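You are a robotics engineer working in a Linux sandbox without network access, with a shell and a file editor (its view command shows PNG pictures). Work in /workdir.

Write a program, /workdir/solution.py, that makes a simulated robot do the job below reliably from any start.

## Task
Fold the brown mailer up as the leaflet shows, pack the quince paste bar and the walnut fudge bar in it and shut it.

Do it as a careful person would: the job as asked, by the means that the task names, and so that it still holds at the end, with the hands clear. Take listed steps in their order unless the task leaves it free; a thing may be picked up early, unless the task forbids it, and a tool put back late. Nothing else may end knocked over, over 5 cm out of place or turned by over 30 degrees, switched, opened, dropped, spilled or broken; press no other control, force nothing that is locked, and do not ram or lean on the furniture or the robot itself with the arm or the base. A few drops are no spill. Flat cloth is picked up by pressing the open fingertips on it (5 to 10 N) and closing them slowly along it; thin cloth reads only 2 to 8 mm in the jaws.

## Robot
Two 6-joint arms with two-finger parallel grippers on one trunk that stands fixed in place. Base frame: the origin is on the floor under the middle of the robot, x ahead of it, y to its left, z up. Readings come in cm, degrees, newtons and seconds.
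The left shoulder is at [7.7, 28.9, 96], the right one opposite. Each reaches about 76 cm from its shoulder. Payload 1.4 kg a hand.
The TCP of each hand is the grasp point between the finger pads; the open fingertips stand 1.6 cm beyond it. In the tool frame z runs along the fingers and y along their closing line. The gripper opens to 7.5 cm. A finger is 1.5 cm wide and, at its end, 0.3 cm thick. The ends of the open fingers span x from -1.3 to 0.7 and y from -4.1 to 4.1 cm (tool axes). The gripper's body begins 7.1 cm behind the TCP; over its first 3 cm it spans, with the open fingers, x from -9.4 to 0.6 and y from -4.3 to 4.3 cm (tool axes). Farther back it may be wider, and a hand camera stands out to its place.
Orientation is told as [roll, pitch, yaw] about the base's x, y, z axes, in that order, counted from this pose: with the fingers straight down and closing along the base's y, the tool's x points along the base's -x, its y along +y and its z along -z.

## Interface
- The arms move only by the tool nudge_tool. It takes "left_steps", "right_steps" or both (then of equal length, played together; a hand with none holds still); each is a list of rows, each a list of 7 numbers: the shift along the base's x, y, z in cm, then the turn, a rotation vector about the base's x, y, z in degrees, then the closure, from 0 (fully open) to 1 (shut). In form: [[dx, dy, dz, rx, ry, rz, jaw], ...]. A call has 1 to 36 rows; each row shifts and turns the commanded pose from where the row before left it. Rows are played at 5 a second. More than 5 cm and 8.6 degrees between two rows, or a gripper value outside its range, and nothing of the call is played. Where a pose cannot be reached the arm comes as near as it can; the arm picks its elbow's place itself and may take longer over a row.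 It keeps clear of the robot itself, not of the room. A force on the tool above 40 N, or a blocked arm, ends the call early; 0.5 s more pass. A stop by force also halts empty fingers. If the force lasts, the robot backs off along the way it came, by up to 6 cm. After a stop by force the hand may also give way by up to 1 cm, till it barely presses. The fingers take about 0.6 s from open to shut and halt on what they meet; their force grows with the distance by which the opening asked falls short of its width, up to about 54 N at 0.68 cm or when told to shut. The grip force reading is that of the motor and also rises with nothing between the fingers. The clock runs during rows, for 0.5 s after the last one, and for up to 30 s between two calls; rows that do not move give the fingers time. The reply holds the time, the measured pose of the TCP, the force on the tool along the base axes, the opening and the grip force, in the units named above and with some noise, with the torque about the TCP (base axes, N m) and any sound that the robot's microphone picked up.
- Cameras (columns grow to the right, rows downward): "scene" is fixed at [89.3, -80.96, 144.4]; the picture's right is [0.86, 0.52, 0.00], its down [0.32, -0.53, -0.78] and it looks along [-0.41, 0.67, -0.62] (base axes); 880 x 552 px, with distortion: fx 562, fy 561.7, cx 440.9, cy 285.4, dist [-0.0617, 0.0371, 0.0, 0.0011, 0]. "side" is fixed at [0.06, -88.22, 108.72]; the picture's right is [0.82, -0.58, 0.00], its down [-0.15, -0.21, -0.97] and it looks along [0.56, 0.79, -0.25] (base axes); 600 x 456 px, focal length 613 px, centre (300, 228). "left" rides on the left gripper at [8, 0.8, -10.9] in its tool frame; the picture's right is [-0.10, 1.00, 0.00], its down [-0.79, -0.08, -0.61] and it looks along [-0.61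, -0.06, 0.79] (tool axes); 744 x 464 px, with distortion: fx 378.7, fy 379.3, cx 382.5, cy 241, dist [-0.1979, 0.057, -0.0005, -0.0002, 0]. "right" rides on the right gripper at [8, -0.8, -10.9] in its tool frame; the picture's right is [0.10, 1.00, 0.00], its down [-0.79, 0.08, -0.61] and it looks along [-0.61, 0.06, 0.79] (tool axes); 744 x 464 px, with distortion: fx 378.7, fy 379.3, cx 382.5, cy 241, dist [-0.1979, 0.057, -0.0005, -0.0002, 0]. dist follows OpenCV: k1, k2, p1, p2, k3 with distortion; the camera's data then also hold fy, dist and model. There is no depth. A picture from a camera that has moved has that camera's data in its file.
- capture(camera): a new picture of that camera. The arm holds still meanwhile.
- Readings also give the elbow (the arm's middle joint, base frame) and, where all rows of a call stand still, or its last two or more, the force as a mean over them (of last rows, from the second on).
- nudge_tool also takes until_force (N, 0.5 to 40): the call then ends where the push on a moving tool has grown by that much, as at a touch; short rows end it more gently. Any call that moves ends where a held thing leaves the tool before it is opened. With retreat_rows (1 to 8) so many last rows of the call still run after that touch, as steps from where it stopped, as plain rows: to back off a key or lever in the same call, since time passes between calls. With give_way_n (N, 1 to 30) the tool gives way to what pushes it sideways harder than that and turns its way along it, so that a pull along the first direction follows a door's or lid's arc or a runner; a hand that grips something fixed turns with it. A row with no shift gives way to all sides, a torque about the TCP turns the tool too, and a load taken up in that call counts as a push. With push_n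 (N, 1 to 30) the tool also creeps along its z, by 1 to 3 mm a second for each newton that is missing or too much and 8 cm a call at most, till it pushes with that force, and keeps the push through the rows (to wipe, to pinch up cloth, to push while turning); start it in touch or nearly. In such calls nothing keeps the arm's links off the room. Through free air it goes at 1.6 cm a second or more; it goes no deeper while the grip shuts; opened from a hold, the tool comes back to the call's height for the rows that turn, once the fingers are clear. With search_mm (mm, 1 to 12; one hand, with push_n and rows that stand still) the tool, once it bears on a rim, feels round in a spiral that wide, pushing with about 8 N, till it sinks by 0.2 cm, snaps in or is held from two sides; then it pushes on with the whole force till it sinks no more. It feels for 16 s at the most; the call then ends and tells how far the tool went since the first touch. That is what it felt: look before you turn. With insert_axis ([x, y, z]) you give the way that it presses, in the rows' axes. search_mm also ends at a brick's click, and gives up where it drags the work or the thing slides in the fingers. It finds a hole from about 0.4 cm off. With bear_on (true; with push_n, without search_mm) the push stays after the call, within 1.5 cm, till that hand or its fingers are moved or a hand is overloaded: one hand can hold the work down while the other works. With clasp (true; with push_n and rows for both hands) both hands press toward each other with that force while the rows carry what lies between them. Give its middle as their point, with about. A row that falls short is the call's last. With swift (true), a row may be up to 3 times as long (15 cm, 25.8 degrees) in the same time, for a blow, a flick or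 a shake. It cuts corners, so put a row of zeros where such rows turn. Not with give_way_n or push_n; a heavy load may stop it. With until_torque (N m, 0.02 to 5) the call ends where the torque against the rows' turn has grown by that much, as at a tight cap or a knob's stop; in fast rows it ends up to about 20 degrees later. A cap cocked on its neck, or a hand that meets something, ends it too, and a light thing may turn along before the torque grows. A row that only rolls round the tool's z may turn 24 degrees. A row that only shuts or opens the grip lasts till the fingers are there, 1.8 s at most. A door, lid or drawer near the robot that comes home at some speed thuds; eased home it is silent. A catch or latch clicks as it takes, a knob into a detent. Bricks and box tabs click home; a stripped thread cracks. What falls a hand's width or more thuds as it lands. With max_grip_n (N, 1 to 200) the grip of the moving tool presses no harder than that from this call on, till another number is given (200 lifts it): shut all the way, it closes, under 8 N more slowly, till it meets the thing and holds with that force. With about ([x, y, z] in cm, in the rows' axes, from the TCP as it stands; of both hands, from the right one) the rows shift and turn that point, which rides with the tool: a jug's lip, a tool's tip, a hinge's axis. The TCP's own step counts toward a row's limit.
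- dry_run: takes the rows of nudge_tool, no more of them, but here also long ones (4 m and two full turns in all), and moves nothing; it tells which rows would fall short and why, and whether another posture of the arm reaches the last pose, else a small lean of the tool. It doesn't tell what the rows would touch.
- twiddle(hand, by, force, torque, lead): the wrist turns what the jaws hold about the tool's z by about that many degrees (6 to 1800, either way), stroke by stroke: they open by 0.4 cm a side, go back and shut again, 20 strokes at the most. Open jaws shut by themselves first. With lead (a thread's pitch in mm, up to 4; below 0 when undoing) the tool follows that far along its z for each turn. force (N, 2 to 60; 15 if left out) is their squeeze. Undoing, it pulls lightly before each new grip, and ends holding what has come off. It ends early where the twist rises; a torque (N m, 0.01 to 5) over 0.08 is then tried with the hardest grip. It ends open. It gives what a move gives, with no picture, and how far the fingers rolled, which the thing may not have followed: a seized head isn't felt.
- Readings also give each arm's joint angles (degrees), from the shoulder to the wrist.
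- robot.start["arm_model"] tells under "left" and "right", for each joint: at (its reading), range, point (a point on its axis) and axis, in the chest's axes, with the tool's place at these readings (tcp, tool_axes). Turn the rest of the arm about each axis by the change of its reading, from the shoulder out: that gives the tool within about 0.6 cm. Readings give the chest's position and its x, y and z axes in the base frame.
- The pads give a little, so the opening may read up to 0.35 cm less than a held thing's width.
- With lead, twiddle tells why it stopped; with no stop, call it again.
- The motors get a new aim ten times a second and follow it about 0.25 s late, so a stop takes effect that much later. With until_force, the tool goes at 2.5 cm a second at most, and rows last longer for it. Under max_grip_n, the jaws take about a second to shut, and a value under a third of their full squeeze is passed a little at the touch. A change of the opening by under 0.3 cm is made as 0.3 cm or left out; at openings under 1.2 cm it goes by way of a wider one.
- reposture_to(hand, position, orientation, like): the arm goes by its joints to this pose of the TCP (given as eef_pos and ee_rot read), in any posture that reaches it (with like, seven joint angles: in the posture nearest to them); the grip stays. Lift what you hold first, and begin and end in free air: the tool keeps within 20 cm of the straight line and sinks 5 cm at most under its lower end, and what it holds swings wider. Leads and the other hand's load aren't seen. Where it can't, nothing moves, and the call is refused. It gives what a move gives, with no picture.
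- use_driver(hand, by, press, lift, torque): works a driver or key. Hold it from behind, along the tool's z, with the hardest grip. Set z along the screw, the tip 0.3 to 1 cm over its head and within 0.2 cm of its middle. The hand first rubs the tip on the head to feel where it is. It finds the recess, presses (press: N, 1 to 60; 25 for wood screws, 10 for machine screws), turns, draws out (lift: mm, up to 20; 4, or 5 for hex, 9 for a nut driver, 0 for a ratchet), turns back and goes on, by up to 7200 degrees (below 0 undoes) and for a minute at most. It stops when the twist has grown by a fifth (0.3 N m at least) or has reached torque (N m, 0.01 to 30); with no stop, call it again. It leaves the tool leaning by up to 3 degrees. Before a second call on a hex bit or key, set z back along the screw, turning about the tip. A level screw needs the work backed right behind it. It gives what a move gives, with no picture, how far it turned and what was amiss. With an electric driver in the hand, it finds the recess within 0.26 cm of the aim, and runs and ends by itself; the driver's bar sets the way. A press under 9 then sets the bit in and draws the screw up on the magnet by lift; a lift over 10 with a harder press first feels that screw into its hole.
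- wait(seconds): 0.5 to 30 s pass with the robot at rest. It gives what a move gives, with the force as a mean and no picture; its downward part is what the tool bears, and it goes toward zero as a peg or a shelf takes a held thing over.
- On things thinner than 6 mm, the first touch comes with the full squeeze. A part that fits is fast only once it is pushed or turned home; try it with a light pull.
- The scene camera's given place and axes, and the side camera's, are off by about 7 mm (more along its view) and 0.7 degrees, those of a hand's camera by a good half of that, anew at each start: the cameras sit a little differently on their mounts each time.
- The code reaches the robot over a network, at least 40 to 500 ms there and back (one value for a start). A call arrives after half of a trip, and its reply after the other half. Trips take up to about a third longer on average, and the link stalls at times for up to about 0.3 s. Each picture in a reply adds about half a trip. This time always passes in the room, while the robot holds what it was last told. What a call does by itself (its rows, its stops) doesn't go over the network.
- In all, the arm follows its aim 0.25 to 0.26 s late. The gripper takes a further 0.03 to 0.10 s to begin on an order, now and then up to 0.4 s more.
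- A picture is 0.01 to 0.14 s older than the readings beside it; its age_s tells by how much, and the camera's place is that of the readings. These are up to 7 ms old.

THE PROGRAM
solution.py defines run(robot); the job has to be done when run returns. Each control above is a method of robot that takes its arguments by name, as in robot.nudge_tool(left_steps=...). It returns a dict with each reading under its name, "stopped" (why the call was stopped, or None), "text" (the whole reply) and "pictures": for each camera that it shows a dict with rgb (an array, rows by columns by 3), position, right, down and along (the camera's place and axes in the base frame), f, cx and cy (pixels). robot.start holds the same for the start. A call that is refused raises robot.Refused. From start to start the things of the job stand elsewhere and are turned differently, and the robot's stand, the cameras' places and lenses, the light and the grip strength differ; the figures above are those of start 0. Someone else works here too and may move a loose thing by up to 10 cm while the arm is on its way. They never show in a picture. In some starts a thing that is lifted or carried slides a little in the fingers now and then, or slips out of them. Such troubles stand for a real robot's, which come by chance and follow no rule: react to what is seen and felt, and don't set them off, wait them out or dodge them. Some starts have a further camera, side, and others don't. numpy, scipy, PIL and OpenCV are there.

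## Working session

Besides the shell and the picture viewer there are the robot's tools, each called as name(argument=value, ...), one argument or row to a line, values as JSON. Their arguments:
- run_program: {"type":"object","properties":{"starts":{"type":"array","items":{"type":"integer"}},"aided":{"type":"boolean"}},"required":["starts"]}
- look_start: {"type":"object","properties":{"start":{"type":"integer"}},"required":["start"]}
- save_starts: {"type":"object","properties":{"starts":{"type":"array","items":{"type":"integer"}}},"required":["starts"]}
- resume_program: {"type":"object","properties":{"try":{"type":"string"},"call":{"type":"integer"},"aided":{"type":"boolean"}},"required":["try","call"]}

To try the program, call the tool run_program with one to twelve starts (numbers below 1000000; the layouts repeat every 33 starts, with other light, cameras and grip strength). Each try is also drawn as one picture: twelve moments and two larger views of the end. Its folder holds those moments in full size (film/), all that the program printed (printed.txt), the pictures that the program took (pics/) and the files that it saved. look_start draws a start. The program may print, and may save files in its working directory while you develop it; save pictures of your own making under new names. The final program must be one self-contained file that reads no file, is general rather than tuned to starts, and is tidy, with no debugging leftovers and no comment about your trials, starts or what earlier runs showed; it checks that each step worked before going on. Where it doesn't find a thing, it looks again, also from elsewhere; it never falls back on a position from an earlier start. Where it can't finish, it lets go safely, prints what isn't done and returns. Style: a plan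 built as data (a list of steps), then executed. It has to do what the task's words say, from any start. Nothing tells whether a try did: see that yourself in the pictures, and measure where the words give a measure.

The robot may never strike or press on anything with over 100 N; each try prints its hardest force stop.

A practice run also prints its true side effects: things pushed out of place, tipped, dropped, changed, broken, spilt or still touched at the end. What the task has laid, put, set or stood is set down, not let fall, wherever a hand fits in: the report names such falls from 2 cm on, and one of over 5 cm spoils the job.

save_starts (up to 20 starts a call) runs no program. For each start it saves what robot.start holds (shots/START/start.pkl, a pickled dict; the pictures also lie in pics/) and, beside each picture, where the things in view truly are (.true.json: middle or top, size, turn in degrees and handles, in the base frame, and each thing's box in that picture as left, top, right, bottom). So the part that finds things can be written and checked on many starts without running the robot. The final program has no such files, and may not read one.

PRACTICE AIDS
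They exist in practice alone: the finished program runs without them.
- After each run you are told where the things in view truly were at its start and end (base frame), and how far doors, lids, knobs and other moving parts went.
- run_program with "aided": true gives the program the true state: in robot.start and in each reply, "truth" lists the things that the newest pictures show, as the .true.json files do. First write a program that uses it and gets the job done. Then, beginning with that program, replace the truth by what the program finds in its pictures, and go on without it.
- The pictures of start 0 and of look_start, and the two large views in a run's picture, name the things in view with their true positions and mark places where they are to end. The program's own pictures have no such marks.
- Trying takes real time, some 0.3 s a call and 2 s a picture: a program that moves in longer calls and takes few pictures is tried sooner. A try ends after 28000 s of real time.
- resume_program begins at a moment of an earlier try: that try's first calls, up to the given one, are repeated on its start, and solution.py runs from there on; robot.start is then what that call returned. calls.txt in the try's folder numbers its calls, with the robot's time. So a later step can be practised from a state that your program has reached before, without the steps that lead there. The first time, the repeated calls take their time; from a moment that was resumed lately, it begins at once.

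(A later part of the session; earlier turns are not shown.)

resume_program(
  try="030_start22",
  call=25,
  aided=true,
)

```text
start 22: the program ran to its end; ended at 224 s after 83 calls; force stops 0; side effects: none; picture: runs/032_start22/film.png
truly, at the start (base frame, cm): brown mailer middle [42.1, -17.7, 74.1], turned 6.0 degrees; quince paste bar middle [35.1, 20.1, 74.9], turned -131.0 degrees; brown mailer inside top [42.0, -17.3, 74.3], turned 6.0 degrees; walnut fudge bar middle [43.0, -50.0, 74.8], turned -104.0 degrees; brown mailer left lid wing middle [30.0, -1.5, 74.1], turned to 0.0 degrees (shut 90.0, open 0.0); brown mailer tuck flap middle [39.6, 7.6, 74.1], turned to -0.0 degrees (shut 90.0, open 0.0); brown mailer left back ear middle [29.8, -10.3, 74.1], turned to 0.0 degrees (shut 90.0, open 0.0); brown mailer lid middle [40.4, -0.5, 74.1], turned to -0.0 degrees (shut 90.0, open 0.0); brown mailer back wall middle [41.2, -9.0, 74.1], turned to -0.0 degrees (shut 90.0, open 0.0); brown mailer left outer wall middle [29.7, -18.9, 74.1], turned to -0.0 degrees (shut 90.0, open 0.0); brown mailer left wall top middle [26.4, -19.2, 74.1], turned to -0.0 degrees (shut 90.0, open 0.0); brown mailer left inner wall middle [23.1, -19.6, 74.1], turned to -0.0 degrees (shut 90.0, open 0.0); brown mailer right lid wing middle [50.8, 0.5, 74.1], turned to 0.0 degrees (shut 90.0, open 0.0); brown mailer right back ear middle [52.7, -8.1, 74.1], turned to 0.0 degrees (shut 90.0, open 0.0); brown mailer left front ear middle [31.5, -27.3, 74.1], turned to -0.0 degrees (shut 90.0, open 0.0); brown mailer front wall middle [42.9, -26.3, 74.1], turned to 0.0 degrees (shut 90.0, open 0.0)
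truly, at the end (base frame, cm): brown mailer middle [41.1, 0.1, 74.1], turned -90.0 degrees; quince paste bar middle [33.9, 42.3, 74.9], turned -144.0 degrees; brown mailer inside top [41.5, 0.1, 74.3], turned -90.0 degrees; walnut fudge bar middle [43.0, -50.0, 74.8], turned -104.0 degrees; brown mailer front wall middle [34.7, 0.1, 77.1], turned to 76.5 degrees (shut 90.0, open 0.0); brown mailer lid middle [49.0, 0.1, 85.5], turned to -0.3 degrees (shut 90.0, open 0.0); brown mailer right front ear middle [34.7, -11.4, 77.0], turned to -1.2 degrees (shut 90.0, open 0.0); brown mailer left front ear middle [34.7, 11.6, 77.0], turned to -1.2 degrees (shut 90.0, open 0.0); brown mailer back wall middle [47.3, 0.1, 77.2], turned to 79.0 degrees (shut 90.0, open 0.0); brown mailer tuck flap middle [50.1, 0.1, 93.6], turned to 10.9 degrees (shut 90.0, open 0.0); brown mailer right lid wing middle [49.0, -10.3, 85.6], turned to 0.1 degrees (shut 90.0, open 0.0); brown mailer left lid wing middle [49.0, 10.6, 85.6], turned to 0.1 degrees (shut 90.0, open 0.0); brown mailer right outer wall middle [41.1, -12.3, 74.2], turned to 0.1 degrees (shut 90.0, open 0.0); brown mailer left outer wall middle [41.1, 12.5, 74.2], turned to 0.1 degrees (shut 90.0, open 0.0); brown mailer left inner wall middle [41.1, 19.2, 74.2], turned to -0.0 degrees (shut 90.0, open 0.0); brown mailer right back ear middle [47.5, -11.4, 77.0], turned to -5.2 degrees (shut 90.0, open 0.0)
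truly, parts that move: brown mailer left lid wing turns from 90 (shut) to 0 (open) degrees: 0 at the start, 0 to 0.1 on the way, 0.1 at the end; brown mailer tuck flap turns from 90 (shut) to 0 (open) degrees: -0 at the start, -0 to 29.3 on the way, 10.9 at the end; brown mailer left back ear turns from 90 (shut) to 0 (open) degrees: 0 at the start, -18.2 to 0.1 on the way, -5.2 at the end; brown mailer lid turns from 90 (shut) to 0 (open) degrees: -0 at the start, -11.5 to 9.8 on the way, -0.3 at the end; brown mailer back wall turns from 90 (shut) to 0 (open) degrees: -0 at the start, -0 to 144.5 on the way, 79 at the end; brown mailer left outer wall turns from 90 (shut) to 0 (open) degrees: -0 at the start, -0 to 0.2 on the way, 0.1 at the end; brown mailer left wall top turns from 90 (shut) to 0 (open) degrees: -0 at the start, -0 to -0 on the way, -0 at the end; brown mailer left inner wall turns from 90 (shut) to 0 (open) degrees: -0 at the start, -0 to -0 on the way, -0 at the end
 0.0)F(-2 15 1) 
54 l(-2.9 27.5 2.7)e(0.1 0.2 -0.5)F(-0 15 2) tuck=29
55  tuck=11
look M(40.1,-10.3,74.2 y3 t0) fwall=50 tuck=11
60 l(-2.9 30.0 0.3)e(0.1 0.3 -0.0)F(-2 1 4) 
61 l(-3.2 27.0 0.3)e(-0.2 -0.3 0.0)F(0 3 -1) tuck=14
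62 l(-3.1 26.2 0.3)e(-0.1 0.1 0.0)F(0 4 -2) lid=2
63 l(-3.1 26.0 0.3)e(-0.1 0.8 -0.0)F(-0 9 0) tuck=20
65  bwall=94 lid=9 tuck=15
66  bwall=44 lid=1 tuck=13
68 l(-2.6 8.5 4.3)e(0.4 -0.9 1.5)F(-1 2 1) bwall=59
69 l(-3.1 8.3 3.9)e(-0.1 -0.3 0.2)F(1 1 1) 
70 l(-3.2 7.9 3.9)e(-0.2 0.3 -0.5)F(-0 3 -1) bwall=62
71 l(-3.2 6.7 4.1)e(-0.2 0.3 -0.6)F(-1 3 -2) bwall=79
72 l(-2.9 5.5 4.5)e(0.1 0.3 -0.3)F(-2 4 1) bwall=96
73 l(-2.9 5.1 4.7)e(0.1 -0.2 -0.0)F(-1 4 0) bwall=101
75  bwall=56
76  bwall=49
look M(40.1,-10.3,74.1 y3 t0) bwall=49 fwall=50 tuck=13
MARK back 77 t161
78  bwall=51 M(40.0,-11.2,74.2 y1 t0)
79 r(-3.3 -7.0 4.9)e(-0.3 0.6 0.6)F(0 -2 -1) l(-2.7 7.0 4.9)e(0.3 -0.6 0.5)F(-1 2 -1) bwall=80 fwall=63 M(40.0,-10.9,75.0 y-1 t8)
80 r(-3.2 -6.4 4.8)e(-0.2 0.0 0.1)F(-1 -3 -1) l(-2.8 6.3 4.9)e(0.2 -0.1 0.2)F(1 3 -0) bwall=87 fwall=70 M(39.7,-10.2,75.4 y1 t3)
81 r(-2.7 -5.5 4.2)e(0.3 -0.3 -0.5)F(1 -4 -0) l(-3.1 5.7 4.1)e(-0.1 0.4 -0.7)F(-1 5 1) bwall=102 fwall=81 M(40.0,-10.2,74.9 y2 t8)
82 r(-3.0 -4.5 3.4)e(0.0 -0.4 -1.1)F(1 -4 -1) l(-3.4 4.4 3.9)e(-0.4 0.3 -0.6)F(-2 5 2) bwall=134 M(39.6,-8.9,74.6 y3 t4)
83 r(-3.0 -4.2 2.7)e(0.0 -1.2 -1.2)F(1 -7 -1) l(-3.4 3.9 3.5)e(-0.4 0.9 -0.4)F(-2 8 5) bwall=138 fwall=94 Lbear=-4 Rbear=-4 M(39.6,-9.0,74.1 y3 t0)
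84 r(-2.8 -2.9 2.6)e(0.2 -0.6 -0.6)F(3 -7 0) l(-3.1 3.0 3.4)e(-0.1 0.7 0.2)F(-2 11 9) bwall=142 fwall=133 Lbear=-11 lid=-3 Rbear=-11 M(39.8,-9.5,74.1 y2 t0)
85 r(-2.8 -2.8 2.9)e(0.2 -0.5 -0.3)F(2 -9 0) l(-3.0 2.5 3.3)e(-0.0 0.3 0.1)F(-3 13 9) fwall=135 Lbear=-15 lid=-8 Rbear=-15 tuck=11 M(39.9,-9.9,74.1 y2 t0)
86 r(-2.8 -2.6 3.0)e(0.2 -0.4 -0.2)F(2 -10 -1) l(-3.0 2.5 3.3)e(-0.0 0.2 0.0)F(-2 15 11) bwall=144 Lbear=-17 Lfear=-2 lid=-10 Rbear=-17 Rfear=-2
87 r(-2.8 -2.5 3.0)e(0.2 -0.3 -0.3)F(2 -11 1) l(-3.0 2.4 3.3)e(-0.0 0.2 0.0)F(-2 15 12) fwall=138 Lfear=-4 lid=-12 Rfear=-4
89  bwall=83 fwall=79 Lbear=-5 Lfear=-1 lid=-0 Rbear=-5 Rfear=-1 M(39.6,-10.0,74.1 y2 t0)
look M(39.6,-10.0,74.1 y2 t0) bwall=83 fwall=79 Lbear=-5 Rbear=-5 tuck=11
MARK walls 91 t184
97  bwall=80 M(40.8,-2.1,74.2 y-71 t1)
look M(40.8,-2.1,74.1 y-71 t0) bwall=80 fwall=78 Lbear=-5 Rbear=-5? tuck=11
105  fwall=76 M(41.1,0.1,74.3 y-90 t1)
look M(41.1,0.1,74.1 y-90 t0) bwall=79 fwall=76 Lbear=-5? Rbear=-5 tuck=11
MARK B 108 t224
```

```bash
cd /workdir && ls && wc -l src/*.py dev/*.py
```

```text
__pycache__
dev
pics
runs
shots
solution.py
src
start0
view
    79 src/10_base.py
    79 src/20_mailer.py
   128 src/30_arm.py
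   249 src/40_sight.py
   138 src/50_body.py
   233 src/60_skills.py
    42 dev/clr.py
     2 dev/cmd.py
    26 dev/dry.py
    19 dev/e1.py
    25 dev/e2.py
    33 dev/e3.py
    10 dev/e4.py
    11 dev/e5.py
    27 dev/e6.py
    22 dev/e7.py
    12 dev/e8.py
    66 dev/fit0.py
    15 dev/fit1.py
    23 dev/fit2.py
    18 dev/fitk.py
    14 dev/fr.py
    17 dev/geo.py
   102 dev/h.py
   114 dev/lib0.py
    13 dev/mont.py
     5 dev/off.py
    18 dev/rect.py
    16 dev/rect2.py
     8 dev/res.py
    18 dev/show.py
     6 dev/snap.py
    15 dev/summ.py
    11 dev/t1.py
    17 dev/t2.py
    45 dev/templ.py
    17 dev/tops.py
  1693 total
```

```bash
cd /workdir && cat src/10_base.py src/20_mailer.py src/30_arm.py
```

```text
"""Fold the brown mailer, pack the two bars in it and shut it.

Lengths are in cm, angles in degrees, forces in N. The mailer's own axes are u (to its right), v (toward its lid)
and z (up from the table). A filter fits a hinged model of the mailer to its outline in the pictures and learns
the errors of the arms and cameras along with it. PLAN, at the end, lists the steps and the check on each.
"""
from dataclasses import dataclass, field, replace

import cv2
import numpy as np
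from scipy.ndimage import map_coordinates
from scipy.spatial.transform import Rotation

TABLE = 74.0
HANDS = ("left", "right")
SIDE = {"left": -1, "right": 1}
OTHER = {"left": "right", "right": "left"}
UP = np.array([0.0, 0.0, 1.0])


class Trouble(Exception):
    """A step did not go as it should."""


# ---------------------------------------------------------------- geometry

def vec(*values):
    return np.array(values, float)


def unit(vector):
    return vector / (np.linalg.norm(vector, axis=-1, keepdims=True) + 1e-12)


def sin(degrees):
    return np.sin(np.radians(degrees))


def cos(degrees):
    return np.cos(np.radians(degrees))


def turn(vector):
    return cv2.Rodrigues(np.radians(np.asarray(vector, float)))[0]


def turn_between(first, second):
    return Rotation.from_matrix(second @ first.T).as_rotvec(degrees=True)


def pose(position, axes):
    matrix = np.eye(4)
    matrix[:3, :3], matrix[:3, 3] = axes, position
    return matrix


def swing(pivot, vector):
    """The motion that turns about a point."""
    axes = turn(vector)
    return pose(pivot - axes @ pivot, axes)


def shifted(error):
    """The motion by a shift and a turn, given as six numbers."""
    return pose(error[:3], turn(error[3:6]))


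def carry(matrix, points):
    return np.asarray(points, float) @ matrix[:3, :3].T + matrix[:3, 3]


def squared(axes):
    left, _, right = np.linalg.svd(np.asarray(axes, float))
    return left @ right


def wrap(degrees):
    return (degrees + 180) % 360 - 180


# ---------------------------------------------------------------- the mailer

BOARD = 0.3
CREASE_STIFFNESS = 0.028        # N cm per degree, for each cm of crease


def both_halves(half):
    return half + [(-u, v) for u, v in reversed(half)]


@dataclass
class Panel:
    """A piece of the flat blank, hinged to its parent along u or v; `out` points away from the hinge."""
    parent: str
    hinge: float
    out: tuple
    corners: list

    def __post_init__(self):
        self.out = vec(*self.out, 0)
        self.axis = np.cross(self.out, UP)
        self.pivot = self.out * self.hinge + UP * BOARD / 2
        corners = np.array([(u, v, BOARD / 2) for u, v in self.corners])
        if np.cross(corners, np.roll(corners, -1, 0))[:, 2].sum() < 0:
            corners = corners[::-1]
        outward = corners @ self.out
        self.reach = outward.max() - self.hinge
        self.stiffness = CREASE_STIFFNESS * np.ptp(corners[outward < outward.min() + 0.01] @ self.axis)
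        rim, along = [], []
        for a, b in zip(corners, np.roll(corners, -1, 0)):
            count = max(1, round(np.linalg.norm(b - a) / 0.45))
            rim += [a + (b - a) * (i + 0.5) / count for i in range(count)]
            along += [unit(b - a)] * count
        self.rim, self.along = np.array(rim), np.array(along)


def blank():
    panels = {
        "floor": Panel(None, 0, (0, 1), both_halves([(9.32, -5.65), (9.32, 5.65)])),
        "front wall": Panel("floor", 5.65, (0, -1), both_halves(
            [(0.3, -10.75), (0.85, -11.15), (1.07, -11.78), (9, -11.78), (9, -5.65)])),
        "back wall": Panel("floor", 5.65, (0, 1), both_halves([(9, 5.65), (9, 11.76)])),
        "lid": Panel("back wall", 11.76, (0, 1), both_halves([(8.22, 11.76), (8.22, 22.7)])),
        "tuck flap": Panel("lid", 22.7, (0, 1), both_halves(
            [(7.72, 22.7), (7.72, 26.2), (7.44, 27.2), (6.7, 27.93), (5.72, 28.22)])),
    }
    ear = [(9, 5.97), (13.9, 5.97), (14.2, 6.25), (14.2, 10.03), (11.75, 11.39), (9, 11.59)]
    inner = [(16.1, 5.39), (22, 5.1), (22, 4.05), (22.27, 3.85), (22.27, 2.1), (22, 1.9)]
    wing = [(8.22, 12), (9.4, 12.36), (10.6, 13.1), (12.05, 14.72), (13.38, 16.75), (13.38, 20.3), (8.22, 22.1)]
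    for side, s in SIDE.items():
        for name, parent, hinge, corners in (
                ("front ear", "front wall", 9, [(u, -v) for u, v in ear]),
                ("back ear", "back wall", 9, ear),
                ("outer wall", "floor", 9.32, [(9.32, -5.8), (15.42, -5.8), (15.42, 5.8), (9.32, 5.8)]),
                ("wall top", f"{side} outer wall", 15.42, [(15.42, -5.42), (16.1, -5.4), (16.1, 5.4), (15.42, 5.42)]),
                ("inner wall", f"{side} wall top", 16.1, inner + [(u, -v) for u, v in reversed(inner)]),
                ("wing", "lid", 8.22, wing)):
            panels[f"{side} {name}"] = Panel(parent, hinge, (s, 0), [(s * u, v) for u, v in corners])
    return panels


PANELS = blank()
CREASES = list(PANELS)[1:]


def panel_poses(place, angles):
    """Where each panel is carried to, for the mailer at (x, y, yaw) with these crease angles."""
    poses = {"floor": pose((place[0], place[1], TABLE), turn(UP * place[2]))}
    for name, angle in zip(CREASES, angles):
        panel = PANELS[name]
        poses[name] = poses[panel.parent] @ swing(panel.pivot, panel.axis * angle)
    return poses


def hangs_on(name):
    """The creases between the floor and this panel."""
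    return [] if name == "floor" else [name] + hangs_on(PANELS[name].parent)


# ---------------------------------------------------------------- the arms

TIP = vec(0, 0, 1.6)
FULL_OPENING = 7.5
FINGERS_DOWN = np.diag([-1.0, 1.0, -1.0])
JOINTS = [0, 1, 3, 4, 5, 6]
STIFFNESS = vec(80, 80, 80, 10, 10, 10)             # N m per radian
STRENGTH = vec(11.5, 11.5, 11.5, 2.8, 2.8, 2.8)     # N m
FLEX = 0.07                                         # the links' share in a joint's give, which its reading misses
FRICTION = vec(0.25, 0.6, 0.55, 0.5, 0.35, 0.3)     # degrees by which a joint trails its command
# An arm's flaws: joint offsets, its foot's shift and turn, its camera's shift and turn.
FLAW_SPREAD = vec(1.5, 1.5, 1.5, 3, 3, 3, 1, 0.7, 0.5, 0.4, 0.4, 0.4, 0.3, 0.3, 0.3, 0.4, 0.4, 0.4)


def hand_parts(opening):
    """The hand as convex parts, each given by its corners in the tool's axes."""
    def block(xs, ys, zs):
        return np.array([(x, y, z) for x in xs for y in ys for z in zs], float)
    blade = [(0.7, 0, 1.6), (0.7, 0.3, 1.6), (-0.7, 0, 1.6), (-0.7, 0.3, 1.6), (-4.5, 0, -2), (-4.5, 1.2, -2)]
    finger = np.vstack([blade, block((0.9, -9), (0, 2.5), (-4.7, -6.5))]) + (0, opening / 2, 0)
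    return [finger, finger * (1, -1, 1), block((0.9, -9.4), (-4.5, 4.5), (-6, -9)),
            block((-1.3, -7.3), (-3, 3), (-9, -24))]


class Arm:
    """One arm: its kinematics, its last readings and its last command."""

    def __init__(self, name, start):
        model, chest = start["arm_model"][name], np.array(start["chest position"])
        self.name = name
        self.zero = np.array(model["at"])[JOINTS]
        self.limits = np.array(model["range"])[JOINTS].T
        self.points = np.array(model["point"])[JOINTS] + chest
        self.axes = unit(np.array(model["axis"])[JOINTS])
        self.tool = pose(np.array(model["tcp"]) + chest, squared(np.array(model["tool_axes"]).T))
        self.flaws, self.asked = np.zeros(len(FLAW_SPREAD)), np.array(start[f"{name}_joint angles"])[JOINTS]
        self.read(start)
        self.jaw = round(1 - self.opening / FULL_OPENING, 2)
        self.take_as_commanded()

    def read(self, reply):
        tilt = Rotation.from_euler("xyz", reply[f"{self.name}_ee_rot"], degrees=True).as_matrix()
        joints = np.array(reply[f"{self.name}_joint angles"])[JOINTS]
        self.joints = joints - FLEX * (self.asked - joints)
        self.flex = self.chain(self.joints)[0] @ np.linalg.inv(self.chain(joints)[0])
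        self.reading = self.flex @ pose(reply[f"{self.name}_eef_pos"], tilt @ FINGERS_DOWN)
        self.opening = reply[f"{self.name}_width"]
        self.force = np.array(reply[f"{self.name}_ft_force"])

    def take_as_commanded(self):
        self.command, self.goal, self.asked, self.lead = self.reading, self.joints, self.joints, np.zeros(6)
        self.aim = Aim(self.tip(), self.true_pose()[:3, :3], self.jaw)

    def chain(self, joints):
        """The tool's pose, and a point on each joint's axis with that axis."""
        motion, points, axes = np.eye(4), [], []
        for point, axis, angle in zip(self.points, self.axes, joints - self.zero):
            points.append(motion[:3, :3] @ point + motion[:3, 3])
            axes.append(motion[:3, :3] @ axis)
            motion = motion @ swing(point, axis * angle)
        return motion @ self.tool, np.array(points), np.array(axes)

    def foot(self, flaws):
        return pose(flaws[6:9], np.eye(3)) @ swing(self.points[0], flaws[9:12])

    def correction(self, joints, flaws):
        """The motion from where the tool is read to where it is."""
        return self.foot(flaws) @ self.chain(joints + flaws[:6])[0] @ np.linalg.inv(self.chain(joints)[0])

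    def true_pose(self):
        return self.correction(self.joints, self.flaws) @ self.reading

    def tip(self, at=TIP):
        return carry(self.true_pose(), at)

    def solve(self, target, joints):
        """The joint readings that bring the tool truly to a pose, and by how far they miss it."""
        target = np.linalg.inv(self.foot(self.flaws)) @ target
        for _ in range(40):
            tool, points, axes = self.chain(joints + self.flaws[:6])
            gap = np.r_[target[:3, 3] - tool[:3, 3], 20 * np.radians(turn_between(tool[:3, :3], target[:3, :3]))]
            if np.linalg.norm(gap) < 0.005:
                break
            slope = np.vstack([np.cross(axes, tool[:3, 3] - points).T, 20 * axes.T])
            step = np.degrees(np.linalg.solve(slope.T @ slope + 0.5 * np.eye(6), slope.T @ gap))
            joints = np.clip(joints + step * min(1, 20 / abs(step).max()), self.limits[0] + 1, self.limits[1] - 1)
        return joints, np.linalg.norm(gap)

    def posture(self, aim):
        """Like solve, but from the middle of the wrist's range."""
        return self.solve(aim.pose(), np.r_[self.goal[:3], 0, 90, 0])

    def command_for(self, aim):
        """The joint angles to ask for, to take the arm on to an aim: they lead it by its friction and give."""
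        goal, miss = self.solve(aim.pose(), self.goal)
        if miss > 0.5:
            raise Trouble(f"the {self.name} hand cannot reach {np.round(aim.point, 1)}")
        self.lead = np.clip(self.lead + 2 * (goal - self.goal), -FRICTION, FRICTION)
        self.goal = goal
        tool, points, axes = self.chain(goal)
        torque = np.cross(axes, carry(tool, aim.at) - points) @ aim.force / 100
        torque /= max(1, abs(torque / STRENGTH).max())
        return goal + self.lead + (1 + FLEX) * np.degrees(torque / STIFFNESS)


@dataclass
class Aim:
    """Where a point of the tool is to be, how the tool stands, the jaws' closure and the push at that point."""
    point: np.ndarray
    axes: np.ndarray
    jaw: float
    force: np.ndarray = field(default_factory=lambda: np.zeros(3))
    at: np.ndarray = field(default_factory=TIP.copy)

    def pose(self):
        return pose(self.point - self.axes @ self.at, self.axes)

    def toward(self, other, share):
        def mix(a, b):
            return a + (b - a) * share
        return Aim(mix(carry(self.pose(), other.at), other.point),
                   turn(turn_between(self.axes, other.axes) * share) @ self.axes,
                   mix(self.jaw, other.jaw), mix(self.force, other.force), other.at)

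    def moved(self, shift, force=(0, 0, 0)):
        return replace(self, point=self.point + shift, force=vec(*force))
```

```bash
cd /workdir && cat src/40_sight.py src/50_body.py
```

```text
# ---------------------------------------------------------------- seeing

class Picture:
    """A picture with its camera's lens, the place that it was read at and the arms' readings."""

    def __init__(self, camera, shot, arms):
        self.camera, self.rgb = camera, shot["rgb"]
        self.reading = pose(shot["position"], squared(np.stack([shot["right"], shot["down"], shot["along"]], 1)))
        if camera in arms:
            self.reading = arms[camera].flex @ self.reading
        self.focal = vec(shot["f"], shot.get("fy", shot["f"]))
        self.centre = vec(shot["cx"], shot["cy"])
        self.dist = np.asarray(shot.get("dist", np.zeros(5)), float)
        self.hands = {name: (arm.joints, arm.reading, arm.opening) for name, arm in arms.items()}
        self.smooth = cv2.GaussianBlur(self.rgb.astype(np.float32), (0, 0), 0.8)
        self.place = self.reading

    def project(self, points, place=None):
        place = self.place if place is None else place
        seen = (points - place[:3, 3]) @ place[:3, :3]
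        flat = np.clip(seen[..., :2] / np.maximum(seen[..., 2:], 0.5), -3, 3)
        x, y = flat[..., 0], flat[..., 1]
        k1, k2, p1, p2 = self.dist[:4]
        r2 = np.minimum(x * x + y * y, 3)
        radial = 1 + k1 * r2 + k2 * r2 * r2
        return np.stack([x * radial + 2 * p1 * x * y + p2 * (r2 + 2 * x * x),
                         y * radial + p1 * (r2 + 2 * y * y) + 2 * p2 * x * y], -1) * self.focal + self.centre

    def blank_mask(self):
        return np.zeros(self.rgb.shape[:2], np.uint8)

    def tint(self, table):
        """Each pixel's warmth and greenness against the table's colour."""
        red, green, blue = np.moveaxis(np.log(self.smooth / table + 0.02), -1, 0)
        return red - blue, green - (red + blue) / 2


def sample(image, pixels, outside=0.0):
    return map_coordinates(image, [pixels[..., 1], pixels[..., 0]], order=1, cval=outside, output=np.float32)


def fill(mask, pixels):
    cv2.fillPoly(mask, [np.round(pixels * 4).astype(np.int32)], 1, shift=2)


class Belief:
    """What is known, and how well, of the arms' flaws, the scene camera, the mailer's place and its creases."""
    FLAWS = {"left": slice(0, 18), "right": slice(18, 36)}
    SCENE, PLACE, ANGLES, JITTER = slice(36, 42), slice(42, 45), slice(45, 61), slice(61, 67)
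    JITTER_SPREAD = vec(0.07, 0.07, 0.07, 0.12, 0.12, 0.12)

    def __init__(self, arms):
        self.arms = arms
        spread = np.r_[FLAW_SPREAD, FLAW_SPREAD, [0.8] * 6, [2, 2, 3], [0.2] * len(CREASES), self.JITTER_SPREAD]
        self.state, self.doubt = np.zeros(len(spread)), np.diag(spread ** 2)

    @property
    def place(self):
        return self.state[self.PLACE]

    def index(self, crease):
        return self.ANGLES.start + CREASES.index(crease)

    def angle(self, crease):
        return self.state[self.index(crease)]

    def spread(self, crease):
        return self.doubt[self.index(crease), self.index(crease)] ** 0.5

    def poses(self, state=None):
        state = self.state if state is None else state
        return panel_poses(state[self.PLACE], state[self.ANGLES])

    def reset(self, where, values, spread):
        """Forget some of the state and put a guess in its stead."""
        self.state[where] = values
        self.doubt[where, :] = self.doubt[:, where] = 0
        index = np.arange(len(self.state))[where]
        self.doubt[index, index] = np.square(spread)

    def guess(self, crease, angle, spread):
        self.reset(self.index(crease), angle, spread)

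    def loosen(self, shift, yaw):
        self.doubt[self.PLACE, self.PLACE] += np.diag(vec(shift, shift, yaw) ** 2)

    def camera_place(self, picture, state):
        if picture.camera not in HANDS:
            return picture.reading @ shifted(state[self.SCENE])
        flaws = state[self.FLAWS[picture.camera]]
        correction = self.arms[picture.camera].correction(picture.hands[picture.camera][0], flaws)
        return correction @ picture.reading @ shifted(flaws[12:]) @ shifted(state[self.JITTER])

    def camera_slope(self, picture, state):
        """How the camera shifts and turns with each number of the state."""
        slope, numbers = np.zeros((6, len(state))), np.arange(len(state))
        own = np.r_[numbers[self.FLAWS[picture.camera]], numbers[self.JITTER]] if picture.camera in HANDS \
            else numbers[self.SCENE]
        here = self.camera_place(picture, state)
        for i in own:
            there = self.camera_place(picture, state + 0.1 * (numbers == i))
            slope[:, i] = 10 * np.r_[there[:3, 3] - here[:3, 3], np.radians(turn_between(here[:3, :3], there[:3, :3]))]
        return slope

    def hands_mask(self, picture):
        mask = picture.blank_mask()
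        for name, (joints, reading, opening) in picture.hands.items():
            tool = self.arms[name].correction(joints, self.state[self.FLAWS[name]]) @ reading
            for part in hand_parts(opening)[:3 if name == picture.camera else 4]:
                shares = np.linspace(0, 1, 6)[:, None, None, None]
                points = carry(tool, (part[:, None] * shares + part * (1 - shares)).reshape(-1, 3))
                points = points[(points - picture.place[:3, 3]) @ picture.place[:3, 2] > 2]
                if len(points) > 2:
                    fill(mask, cv2.convexHull(picture.project(points).astype(np.float32)))
        return cv2.dilate(mask, np.ones((13, 13), np.uint8))

    def mailer_mask(self, picture, poses):
        mask = picture.blank_mask()
        for name, panel in PANELS.items():
            for face in (-1, 1):
                fill(mask, picture.project(carry(poses[name], panel.rim + UP * face * BOARD / 2)))
        return mask

    def card_map(self, picture):
        """How much each pixel looks like brown card (1) and unlike it (0); not a number where the hands hide it."""
        hidden = self.hands_mask(picture) > 0
        place = self.place
        grid = np.mgrid[-26:27:1.5, -26:27:1.5].reshape(2, -1).T + place[:2]
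        pixels = picture.project(np.c_[grid, np.full(len(grid), TABLE)])
        pixels = pixels[sample(hidden.astype(np.uint8), pixels, 1) == 0].astype(int)
        colours = picture.smooth[pixels[:, 1], pixels[:, 0]] + 1
        warmth = np.log(colours[:, 0] / colours[:, 2])
        grey = colours[(abs(warmth) < 0.27) & (colours.mean(1) > 60) & (colours.max(1) < 250)]
        table = np.median(grey / grey.mean(1, keepdims=True), 0) * 150 if len(grey) > 10 else vec(150, 150, 150)
        warmth, greenness = picture.tint(table)
        card = np.clip(warmth / 0.42, 0, 1) * np.clip((0.15 - abs(greenness)) / 0.06, 0, 1)
        return np.where(hidden, np.nan, card)

    def silhouette(self, picture, poses):
        """The mailer's edges that stand against the background: points, panels, pixels and outward normals."""
        points, owners, alongs, outs = [], [], [], []
        for name, panel in PANELS.items():
            axes = poses[name][:3, :3]
            for face in (-1, 1):
                rim = carry(poses[name], panel.rim + UP * face * BOARD / 2)
                out, sight = np.cross(panel.along, UP) @ axes.T, rim - picture.place[:3, 3]
                keep = ((sight * out).sum(1) * (sight @ axes[:, 2] * face) < 0) & (sight @ picture.place[:3, 2] > 3)
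                points.append(rim[keep])
                owners += [name] * keep.sum()
                alongs.append(panel.along[keep] @ axes.T)
                outs.append(out[keep] + axes[:, 2] * face)
        points, alongs, outs = np.vstack(points), np.vstack(alongs), np.vstack(outs)
        pixels = picture.project(points)
        normals = unit(picture.project(points + 0.05 * alongs) - pixels) @ [[0, 1], [-1, 0]]
        normals *= np.sign(((picture.project(points + 0.05 * outs) - pixels) * normals).sum(1, keepdims=True))
        mask = self.mailer_mask(picture, poses)
        free = sample(mask, pixels[:, None] + normals[:, None] * [[2.5], [4.5]], 1).max(1) < 0.5
        return points[free], np.array(owners)[free], pixels[free], normals[free]

    def edge_slopes(self, picture, state, poses, points, owners, normals):
        """By how many pixels each edge point moves outward with each number of the state."""
        pixels = picture.project(points)
        pull = np.stack([((picture.project(points + 0.01 * axis) - pixels) * normals).sum(1) * 100
                         for axis in np.eye(3)], 1)
        slopes = -np.c_[pull, np.cross(points - picture.place[:3, 3], pull)] @ self.camera_slope(picture, state)
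        slopes[:, self.PLACE] = np.c_[pull[:, :2], np.radians(np.cross(points - poses["floor"][:3, 3], pull)[:, 2])]
        for name in set(owners):
            own = owners == name
            for crease in hangs_on(name):
                pivot, axis = carry(poses[crease], PANELS[crease].pivot), poses[crease][:3, :3] @ PANELS[crease].axis
                slopes[own, self.index(crease)] = np.radians(np.cross(points[own] - pivot, pull[own]) @ axis)
        return slopes

    def fit(self, picture):
        """Fit the state to the mailer's outline. Gives it with its doubt, and per panel the edge points seen and met."""
        self.reset(self.JITTER, 0, self.JITTER_SPREAD)
        state, sure = self.state.copy(), np.linalg.inv(self.doubt)
        picture.place = self.camera_place(picture, state)
        card = self.card_map(picture)
        for reach in (48, 32, 20, 12, 8, 5, 4, 3):
            picture.place, poses = self.camera_place(picture, state), self.poses(state)
            points, owners, pixels, normals = self.silhouette(picture, poses)
            slopes = self.edge_slopes(picture, state, poses, points, owners, normals)
            leeway = np.minimum(reach, 3 + 3 * np.sqrt(((slopes @ self.doubt) * slopes).sum(1)))
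            offsets, clear, found = find_edges(card, pixels, normals, leeway)
            start = state.copy()
            for softness in np.geomspace(max(1, reach / 2), max(0.8, reach / 10), 6):
                misses = offsets - slopes @ (state - start)
                weights = found / (1 + (misses / softness) ** 2) / max(2, reach / 4) ** 2
                evidence = (slopes.T * weights) @ slopes
                state = start + np.linalg.solve(sure + evidence,
                                                slopes.T @ (weights * offsets) + sure @ (self.state - start))
        picture.place = self.camera_place(picture, state)
        met = found & (abs(misses) < 2)
        tally = {name: vec(clear[owners == name].sum(), met[owners == name].sum()) for name in PANELS}
        return state, np.linalg.inv(sure + evidence), tally

    def accept(self, state, doubt):
        self.state, self.doubt = state, (doubt + doubt.T) / 2
        for name, arm in self.arms.items():
            arm.flaws = state[self.FLAWS[name]].copy()

    def see_fingertips(self, picture):
        """Learn how a hand's camera sits on its mount from where it shows the two fingertips."""
        _, tool, opening = picture.hands[picture.camera]
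        mount = np.arange(len(self.state))[self.FLAWS[picture.camera]][12:]
        for side in (-1, 1):
            corner = carry(tool, (0.62, side * (opening / 2 + 0.1), 1.58))
            expected = picture.project(corner, picture.reading @ shifted(self.state[mount]))
            seen = find_fingertip(picture, expected)
            if seen is None:
                continue
            slopes = np.zeros((2, len(self.state)))
            for i, change in zip(mount, 0.1 * np.eye(6)):
                moved = picture.project(corner, picture.reading @ shifted(self.state[mount] + change))
                slopes[:, i] = 10 * (moved - expected)
            doubt = slopes @ self.doubt @ slopes.T + 2.5 ** 2 * np.eye(2)
            if (seen - expected) @ np.linalg.solve(doubt, seen - expected) < 12:
                gain = self.doubt @ slopes.T @ np.linalg.inv(doubt)
                self.accept(self.state + gain @ (seen - expected), self.doubt - gain @ slopes @ self.doubt)


def find_edges(card, pixels, normals, leeway):
    """Along each normal, the offset of the likeliest step from card to background; whether in view; whether found."""
    reach = int(leeway.max(initial=1)) + 5
    steps = np.arange(-reach, reach + 1)
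    line = sample(card, pixels[:, None] + steps[:, None] * normals[:, None], np.nan)
    drop = (line[:, :-6] + line[:, 1:-5] + line[:, 2:-4] - line[:, 4:-2] - line[:, 5:-1] - line[:, 6:]) / 3
    steps, rows = steps[3:-3], np.arange(len(pixels))
    clear = np.isfinite(drop[:, reach - 3])
    drop = np.nan_to_num(drop)
    best = np.argmax(drop * np.clip(1 - 0.4 * (steps / leeway[:, None]) ** 2, 0, 1), 1).clip(1, len(steps) - 2)
    before, peak, after = drop[rows, best - 1], drop[rows, best], drop[rows, best + 1]
    offsets = steps[best] + np.clip(0.5 * (before - after) / np.minimum(before - 2 * peak + after, -1e-3), -1, 1)
    return offsets, clear, (peak > 0.35) & (abs(offsets) <= leeway)


def find_fingertip(picture, expected):
    """The top of the dark finger near a pixel, or None."""
    x, y = (expected - 25).astype(int)
    patch = picture.smooth[y:y + 60, x:x + 51].max(2)
    dark, behind = np.percentile(patch[50:], 15), np.percentile(patch[:8], 20)
    _, labels = cv2.connectedComponents((patch < (dark + behind) / 2).astype(np.uint8))
    rows, columns = np.nonzero(labels == np.bincount(labels[-1][labels[-1] > 0], minlength=2).argmax())
    if behind < dark + 35 or not len(rows) or rows.min() == 0 or np.ptp(columns[rows <= rows.min() + 3]) > 12:
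        return None
    return vec(x + columns[rows <= rows.min() + 2].mean(), y + rows.min() - 0.5)


# ---------------------------------------------------------------- moving

LONGEST_LEAD = vec(4, 4, 2.5)


class Body:
    """The robot with what it believes: moves the hands to true poses and takes pictures."""

    def __init__(self, robot):
        self.robot = robot
        self.arms = {name: Arm(name, robot.start) for name in HANDS}
        self.belief = Belief(self.arms)
        self.sounds = []

    def read(self, reply):
        for arm in self.arms.values():
            arm.read(reply)
        self.sounds += [str(value) for key, value in reply.items() if "sound" in key or "microphone" in key]

    def wait(self, seconds):
        self.read(self.robot.wait(seconds=seconds))

    def picture(self, camera):
        return Picture(camera, self.robot.capture(camera=camera)["pictures"][camera], self.arms)

    def reaches(self, routes, margin=2):
        for hand, route in routes.items():
            arm = self.arms[hand]
            joints = arm.posture(route[0])[0]
            for aim in route:
                joints, miss = arm.solve(aim.pose(), joints)
                if miss > 0.1 or abs(joints - arm.limits).min() < margin:
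                    return False
        return True

    def travel(self, aims, pace=3.0):
        """Go straight through free air, turning the tools the way round that their wrists allow."""
        routes = {}
        for hand, aim in aims.items():
            arm = self.arms[hand]
            first, last = arm.goal, arm.posture(aim)[0]
            routes[hand] = [replace(arm.aim.toward(aim, share),
                                    axes=arm.chain(first + (last - first) * share + arm.flaws[:6])[0][:3, :3])
                            for share in (1 / 3, 2 / 3)] + [aim]
        self.move(routes, pace)

    def move(self, routes, pace=2.0, rest=0, **options):
        """Take hands through their aims in step with each other, by `pace` cm a row, and slow down at the end."""
        routes = {hand: [route] if isinstance(route, Aim) else route for hand, route in routes.items()}
        arms = [self.arms[hand] for hand in routes]
        saved = [(arm.aim, arm.goal, arm.lead) for arm in arms]
        commands, legs = [], list(zip(*routes.values()))
        try:
            for number, leg in enumerate(legs, 1):
                count = max(rows_between(arm.aim, aim, pace) for arm, aim in zip(arms, leg))
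                shares = np.arange(1, count + 1) / count
                for share in np.r_[shares[:-1], 1 - 0.25 / count, 1] if number == len(legs) else shares:
                    aims = [arm.aim.toward(aim, share) for arm, aim in zip(arms, leg)]
                    commands.append([(arm.command_for(aim), aim.jaw) for arm, aim in zip(arms, aims)])
                for arm, aim in zip(arms, leg):
                    arm.aim = aim
        except Trouble:
            for arm, state in zip(arms, saved):
                arm.aim, arm.goal, arm.lead = state
            raise
        self.play(arms, commands + commands[-1:] * rest, **options)

    def play(self, arms, commands, **options):
        """Send the hands' commands as rows, in as few calls as they fit in."""
        rows = {arm.name: [] for arm in arms}
        for command in commands:
            goals = [arm.chain(joints)[0] for arm, (joints, _) in zip(arms, command)]
            steps = [np.r_[goal[:3, 3] - arm.command[:3, 3], turn_between(arm.command[:3, :3], goal[:3, :3])]
                     for arm, goal in zip(arms, goals)]
            parts = 1 + int(max(max(np.linalg.norm(step[:3]) / 4.9, np.linalg.norm(step[3:]) / 8.4) for step in steps))
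            for arm, step, goal, (joints, jaw) in zip(arms, steps, goals, command):
                arm.command, arm.asked, arm.jaw = goal, joints, float(np.clip(jaw, 0, 1))
                rows[arm.name] += [[*(step / parts).tolist(), arm.jaw]] * parts
        for first in range(0, len(rows[arms[0].name]), 36):
            reply = self.robot.nudge_tool(**{f"{hand}_steps": own[first:first + 36] for hand, own in rows.items()},
                                          **options)
            fault = reply["stopped"] or next((f"{key}: {reply[key]}" for key in reply if "out of reach" in key), None)
            if fault:
                for arm in arms:
                    arm.asked = np.array(reply[f"{arm.name}_joint angles"])[JOINTS]
            self.read(reply)
            if fault:
                for arm in arms:
                    arm.take_as_commanded()
                raise Trouble(f"the move was cut short ({fault})")

    def trace(self, routes, pace=0.5, rest=0):
        """Push hands from aim to aim, and after each aim make up for what they fell short of it."""
        leads = {hand: np.zeros(3) for hand in routes}
        for aims in zip(*routes.values()):
            self.move({hand: aim.moved(leads[hand], aim.force) for hand, aim in zip(routes, aims)}, pace, rest)
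            for hand, aim in zip(routes, aims):
                miss = aim.point - self.arms[hand].tip(aim.at)
                leads[hand] = np.clip(leads[hand] + 0.8 * miss, -LONGEST_LEAD, LONGEST_LEAD)

    def at(self, u, v, z):
        """A point given in the mailer's axes."""
        return carry(self.belief.poses()["floor"], (u, v, z))

    def way(self, u, v, z):
        """A direction given in the mailer's axes."""
        return turn(UP * self.belief.place[2]) @ vec(u, v, z)

    def panel(self, name, angles=()):
        """A panel's pose, with some creases at other angles than they are believed to be."""
        return panel_poses(self.belief.place, [dict(angles).get(c, self.belief.angle(c)) for c in CREASES])[name]

    def local(self, point):
        return carry(np.linalg.inv(self.belief.poses()["floor"]), point)


def rows_between(first, second, pace):
    distance = np.linalg.norm(carry(first.pose(), second.at) - second.point)
    twist = np.linalg.norm(turn_between(first.axes, second.axes))
    return int(np.ceil(max(distance / pace, twist / 7, np.linalg.norm(second.force - first.force) / 4,
                           abs(second.jaw - first.jaw) * 3, 0.1)))


def leaning(lean, toward, camera):
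    """A tool that leans from upright toward one level direction, with its camera toward another."""
    upright = np.stack([unit(camera), np.cross(-UP, unit(camera)), -UP], 1)
    return turn(np.cross(UP, unit(toward)) * lean) @ upright


def bearing(degrees):
    return vec(cos(degrees), sin(degrees), 0)


def pad(axes, toward, opening=FULL_OPENING):
    """The inner corner of the fingertip that lies toward a direction, in the tool's axes."""
    return TIP + (0, np.sign(axes[:, 1] @ toward) * opening / 2, 0)
```

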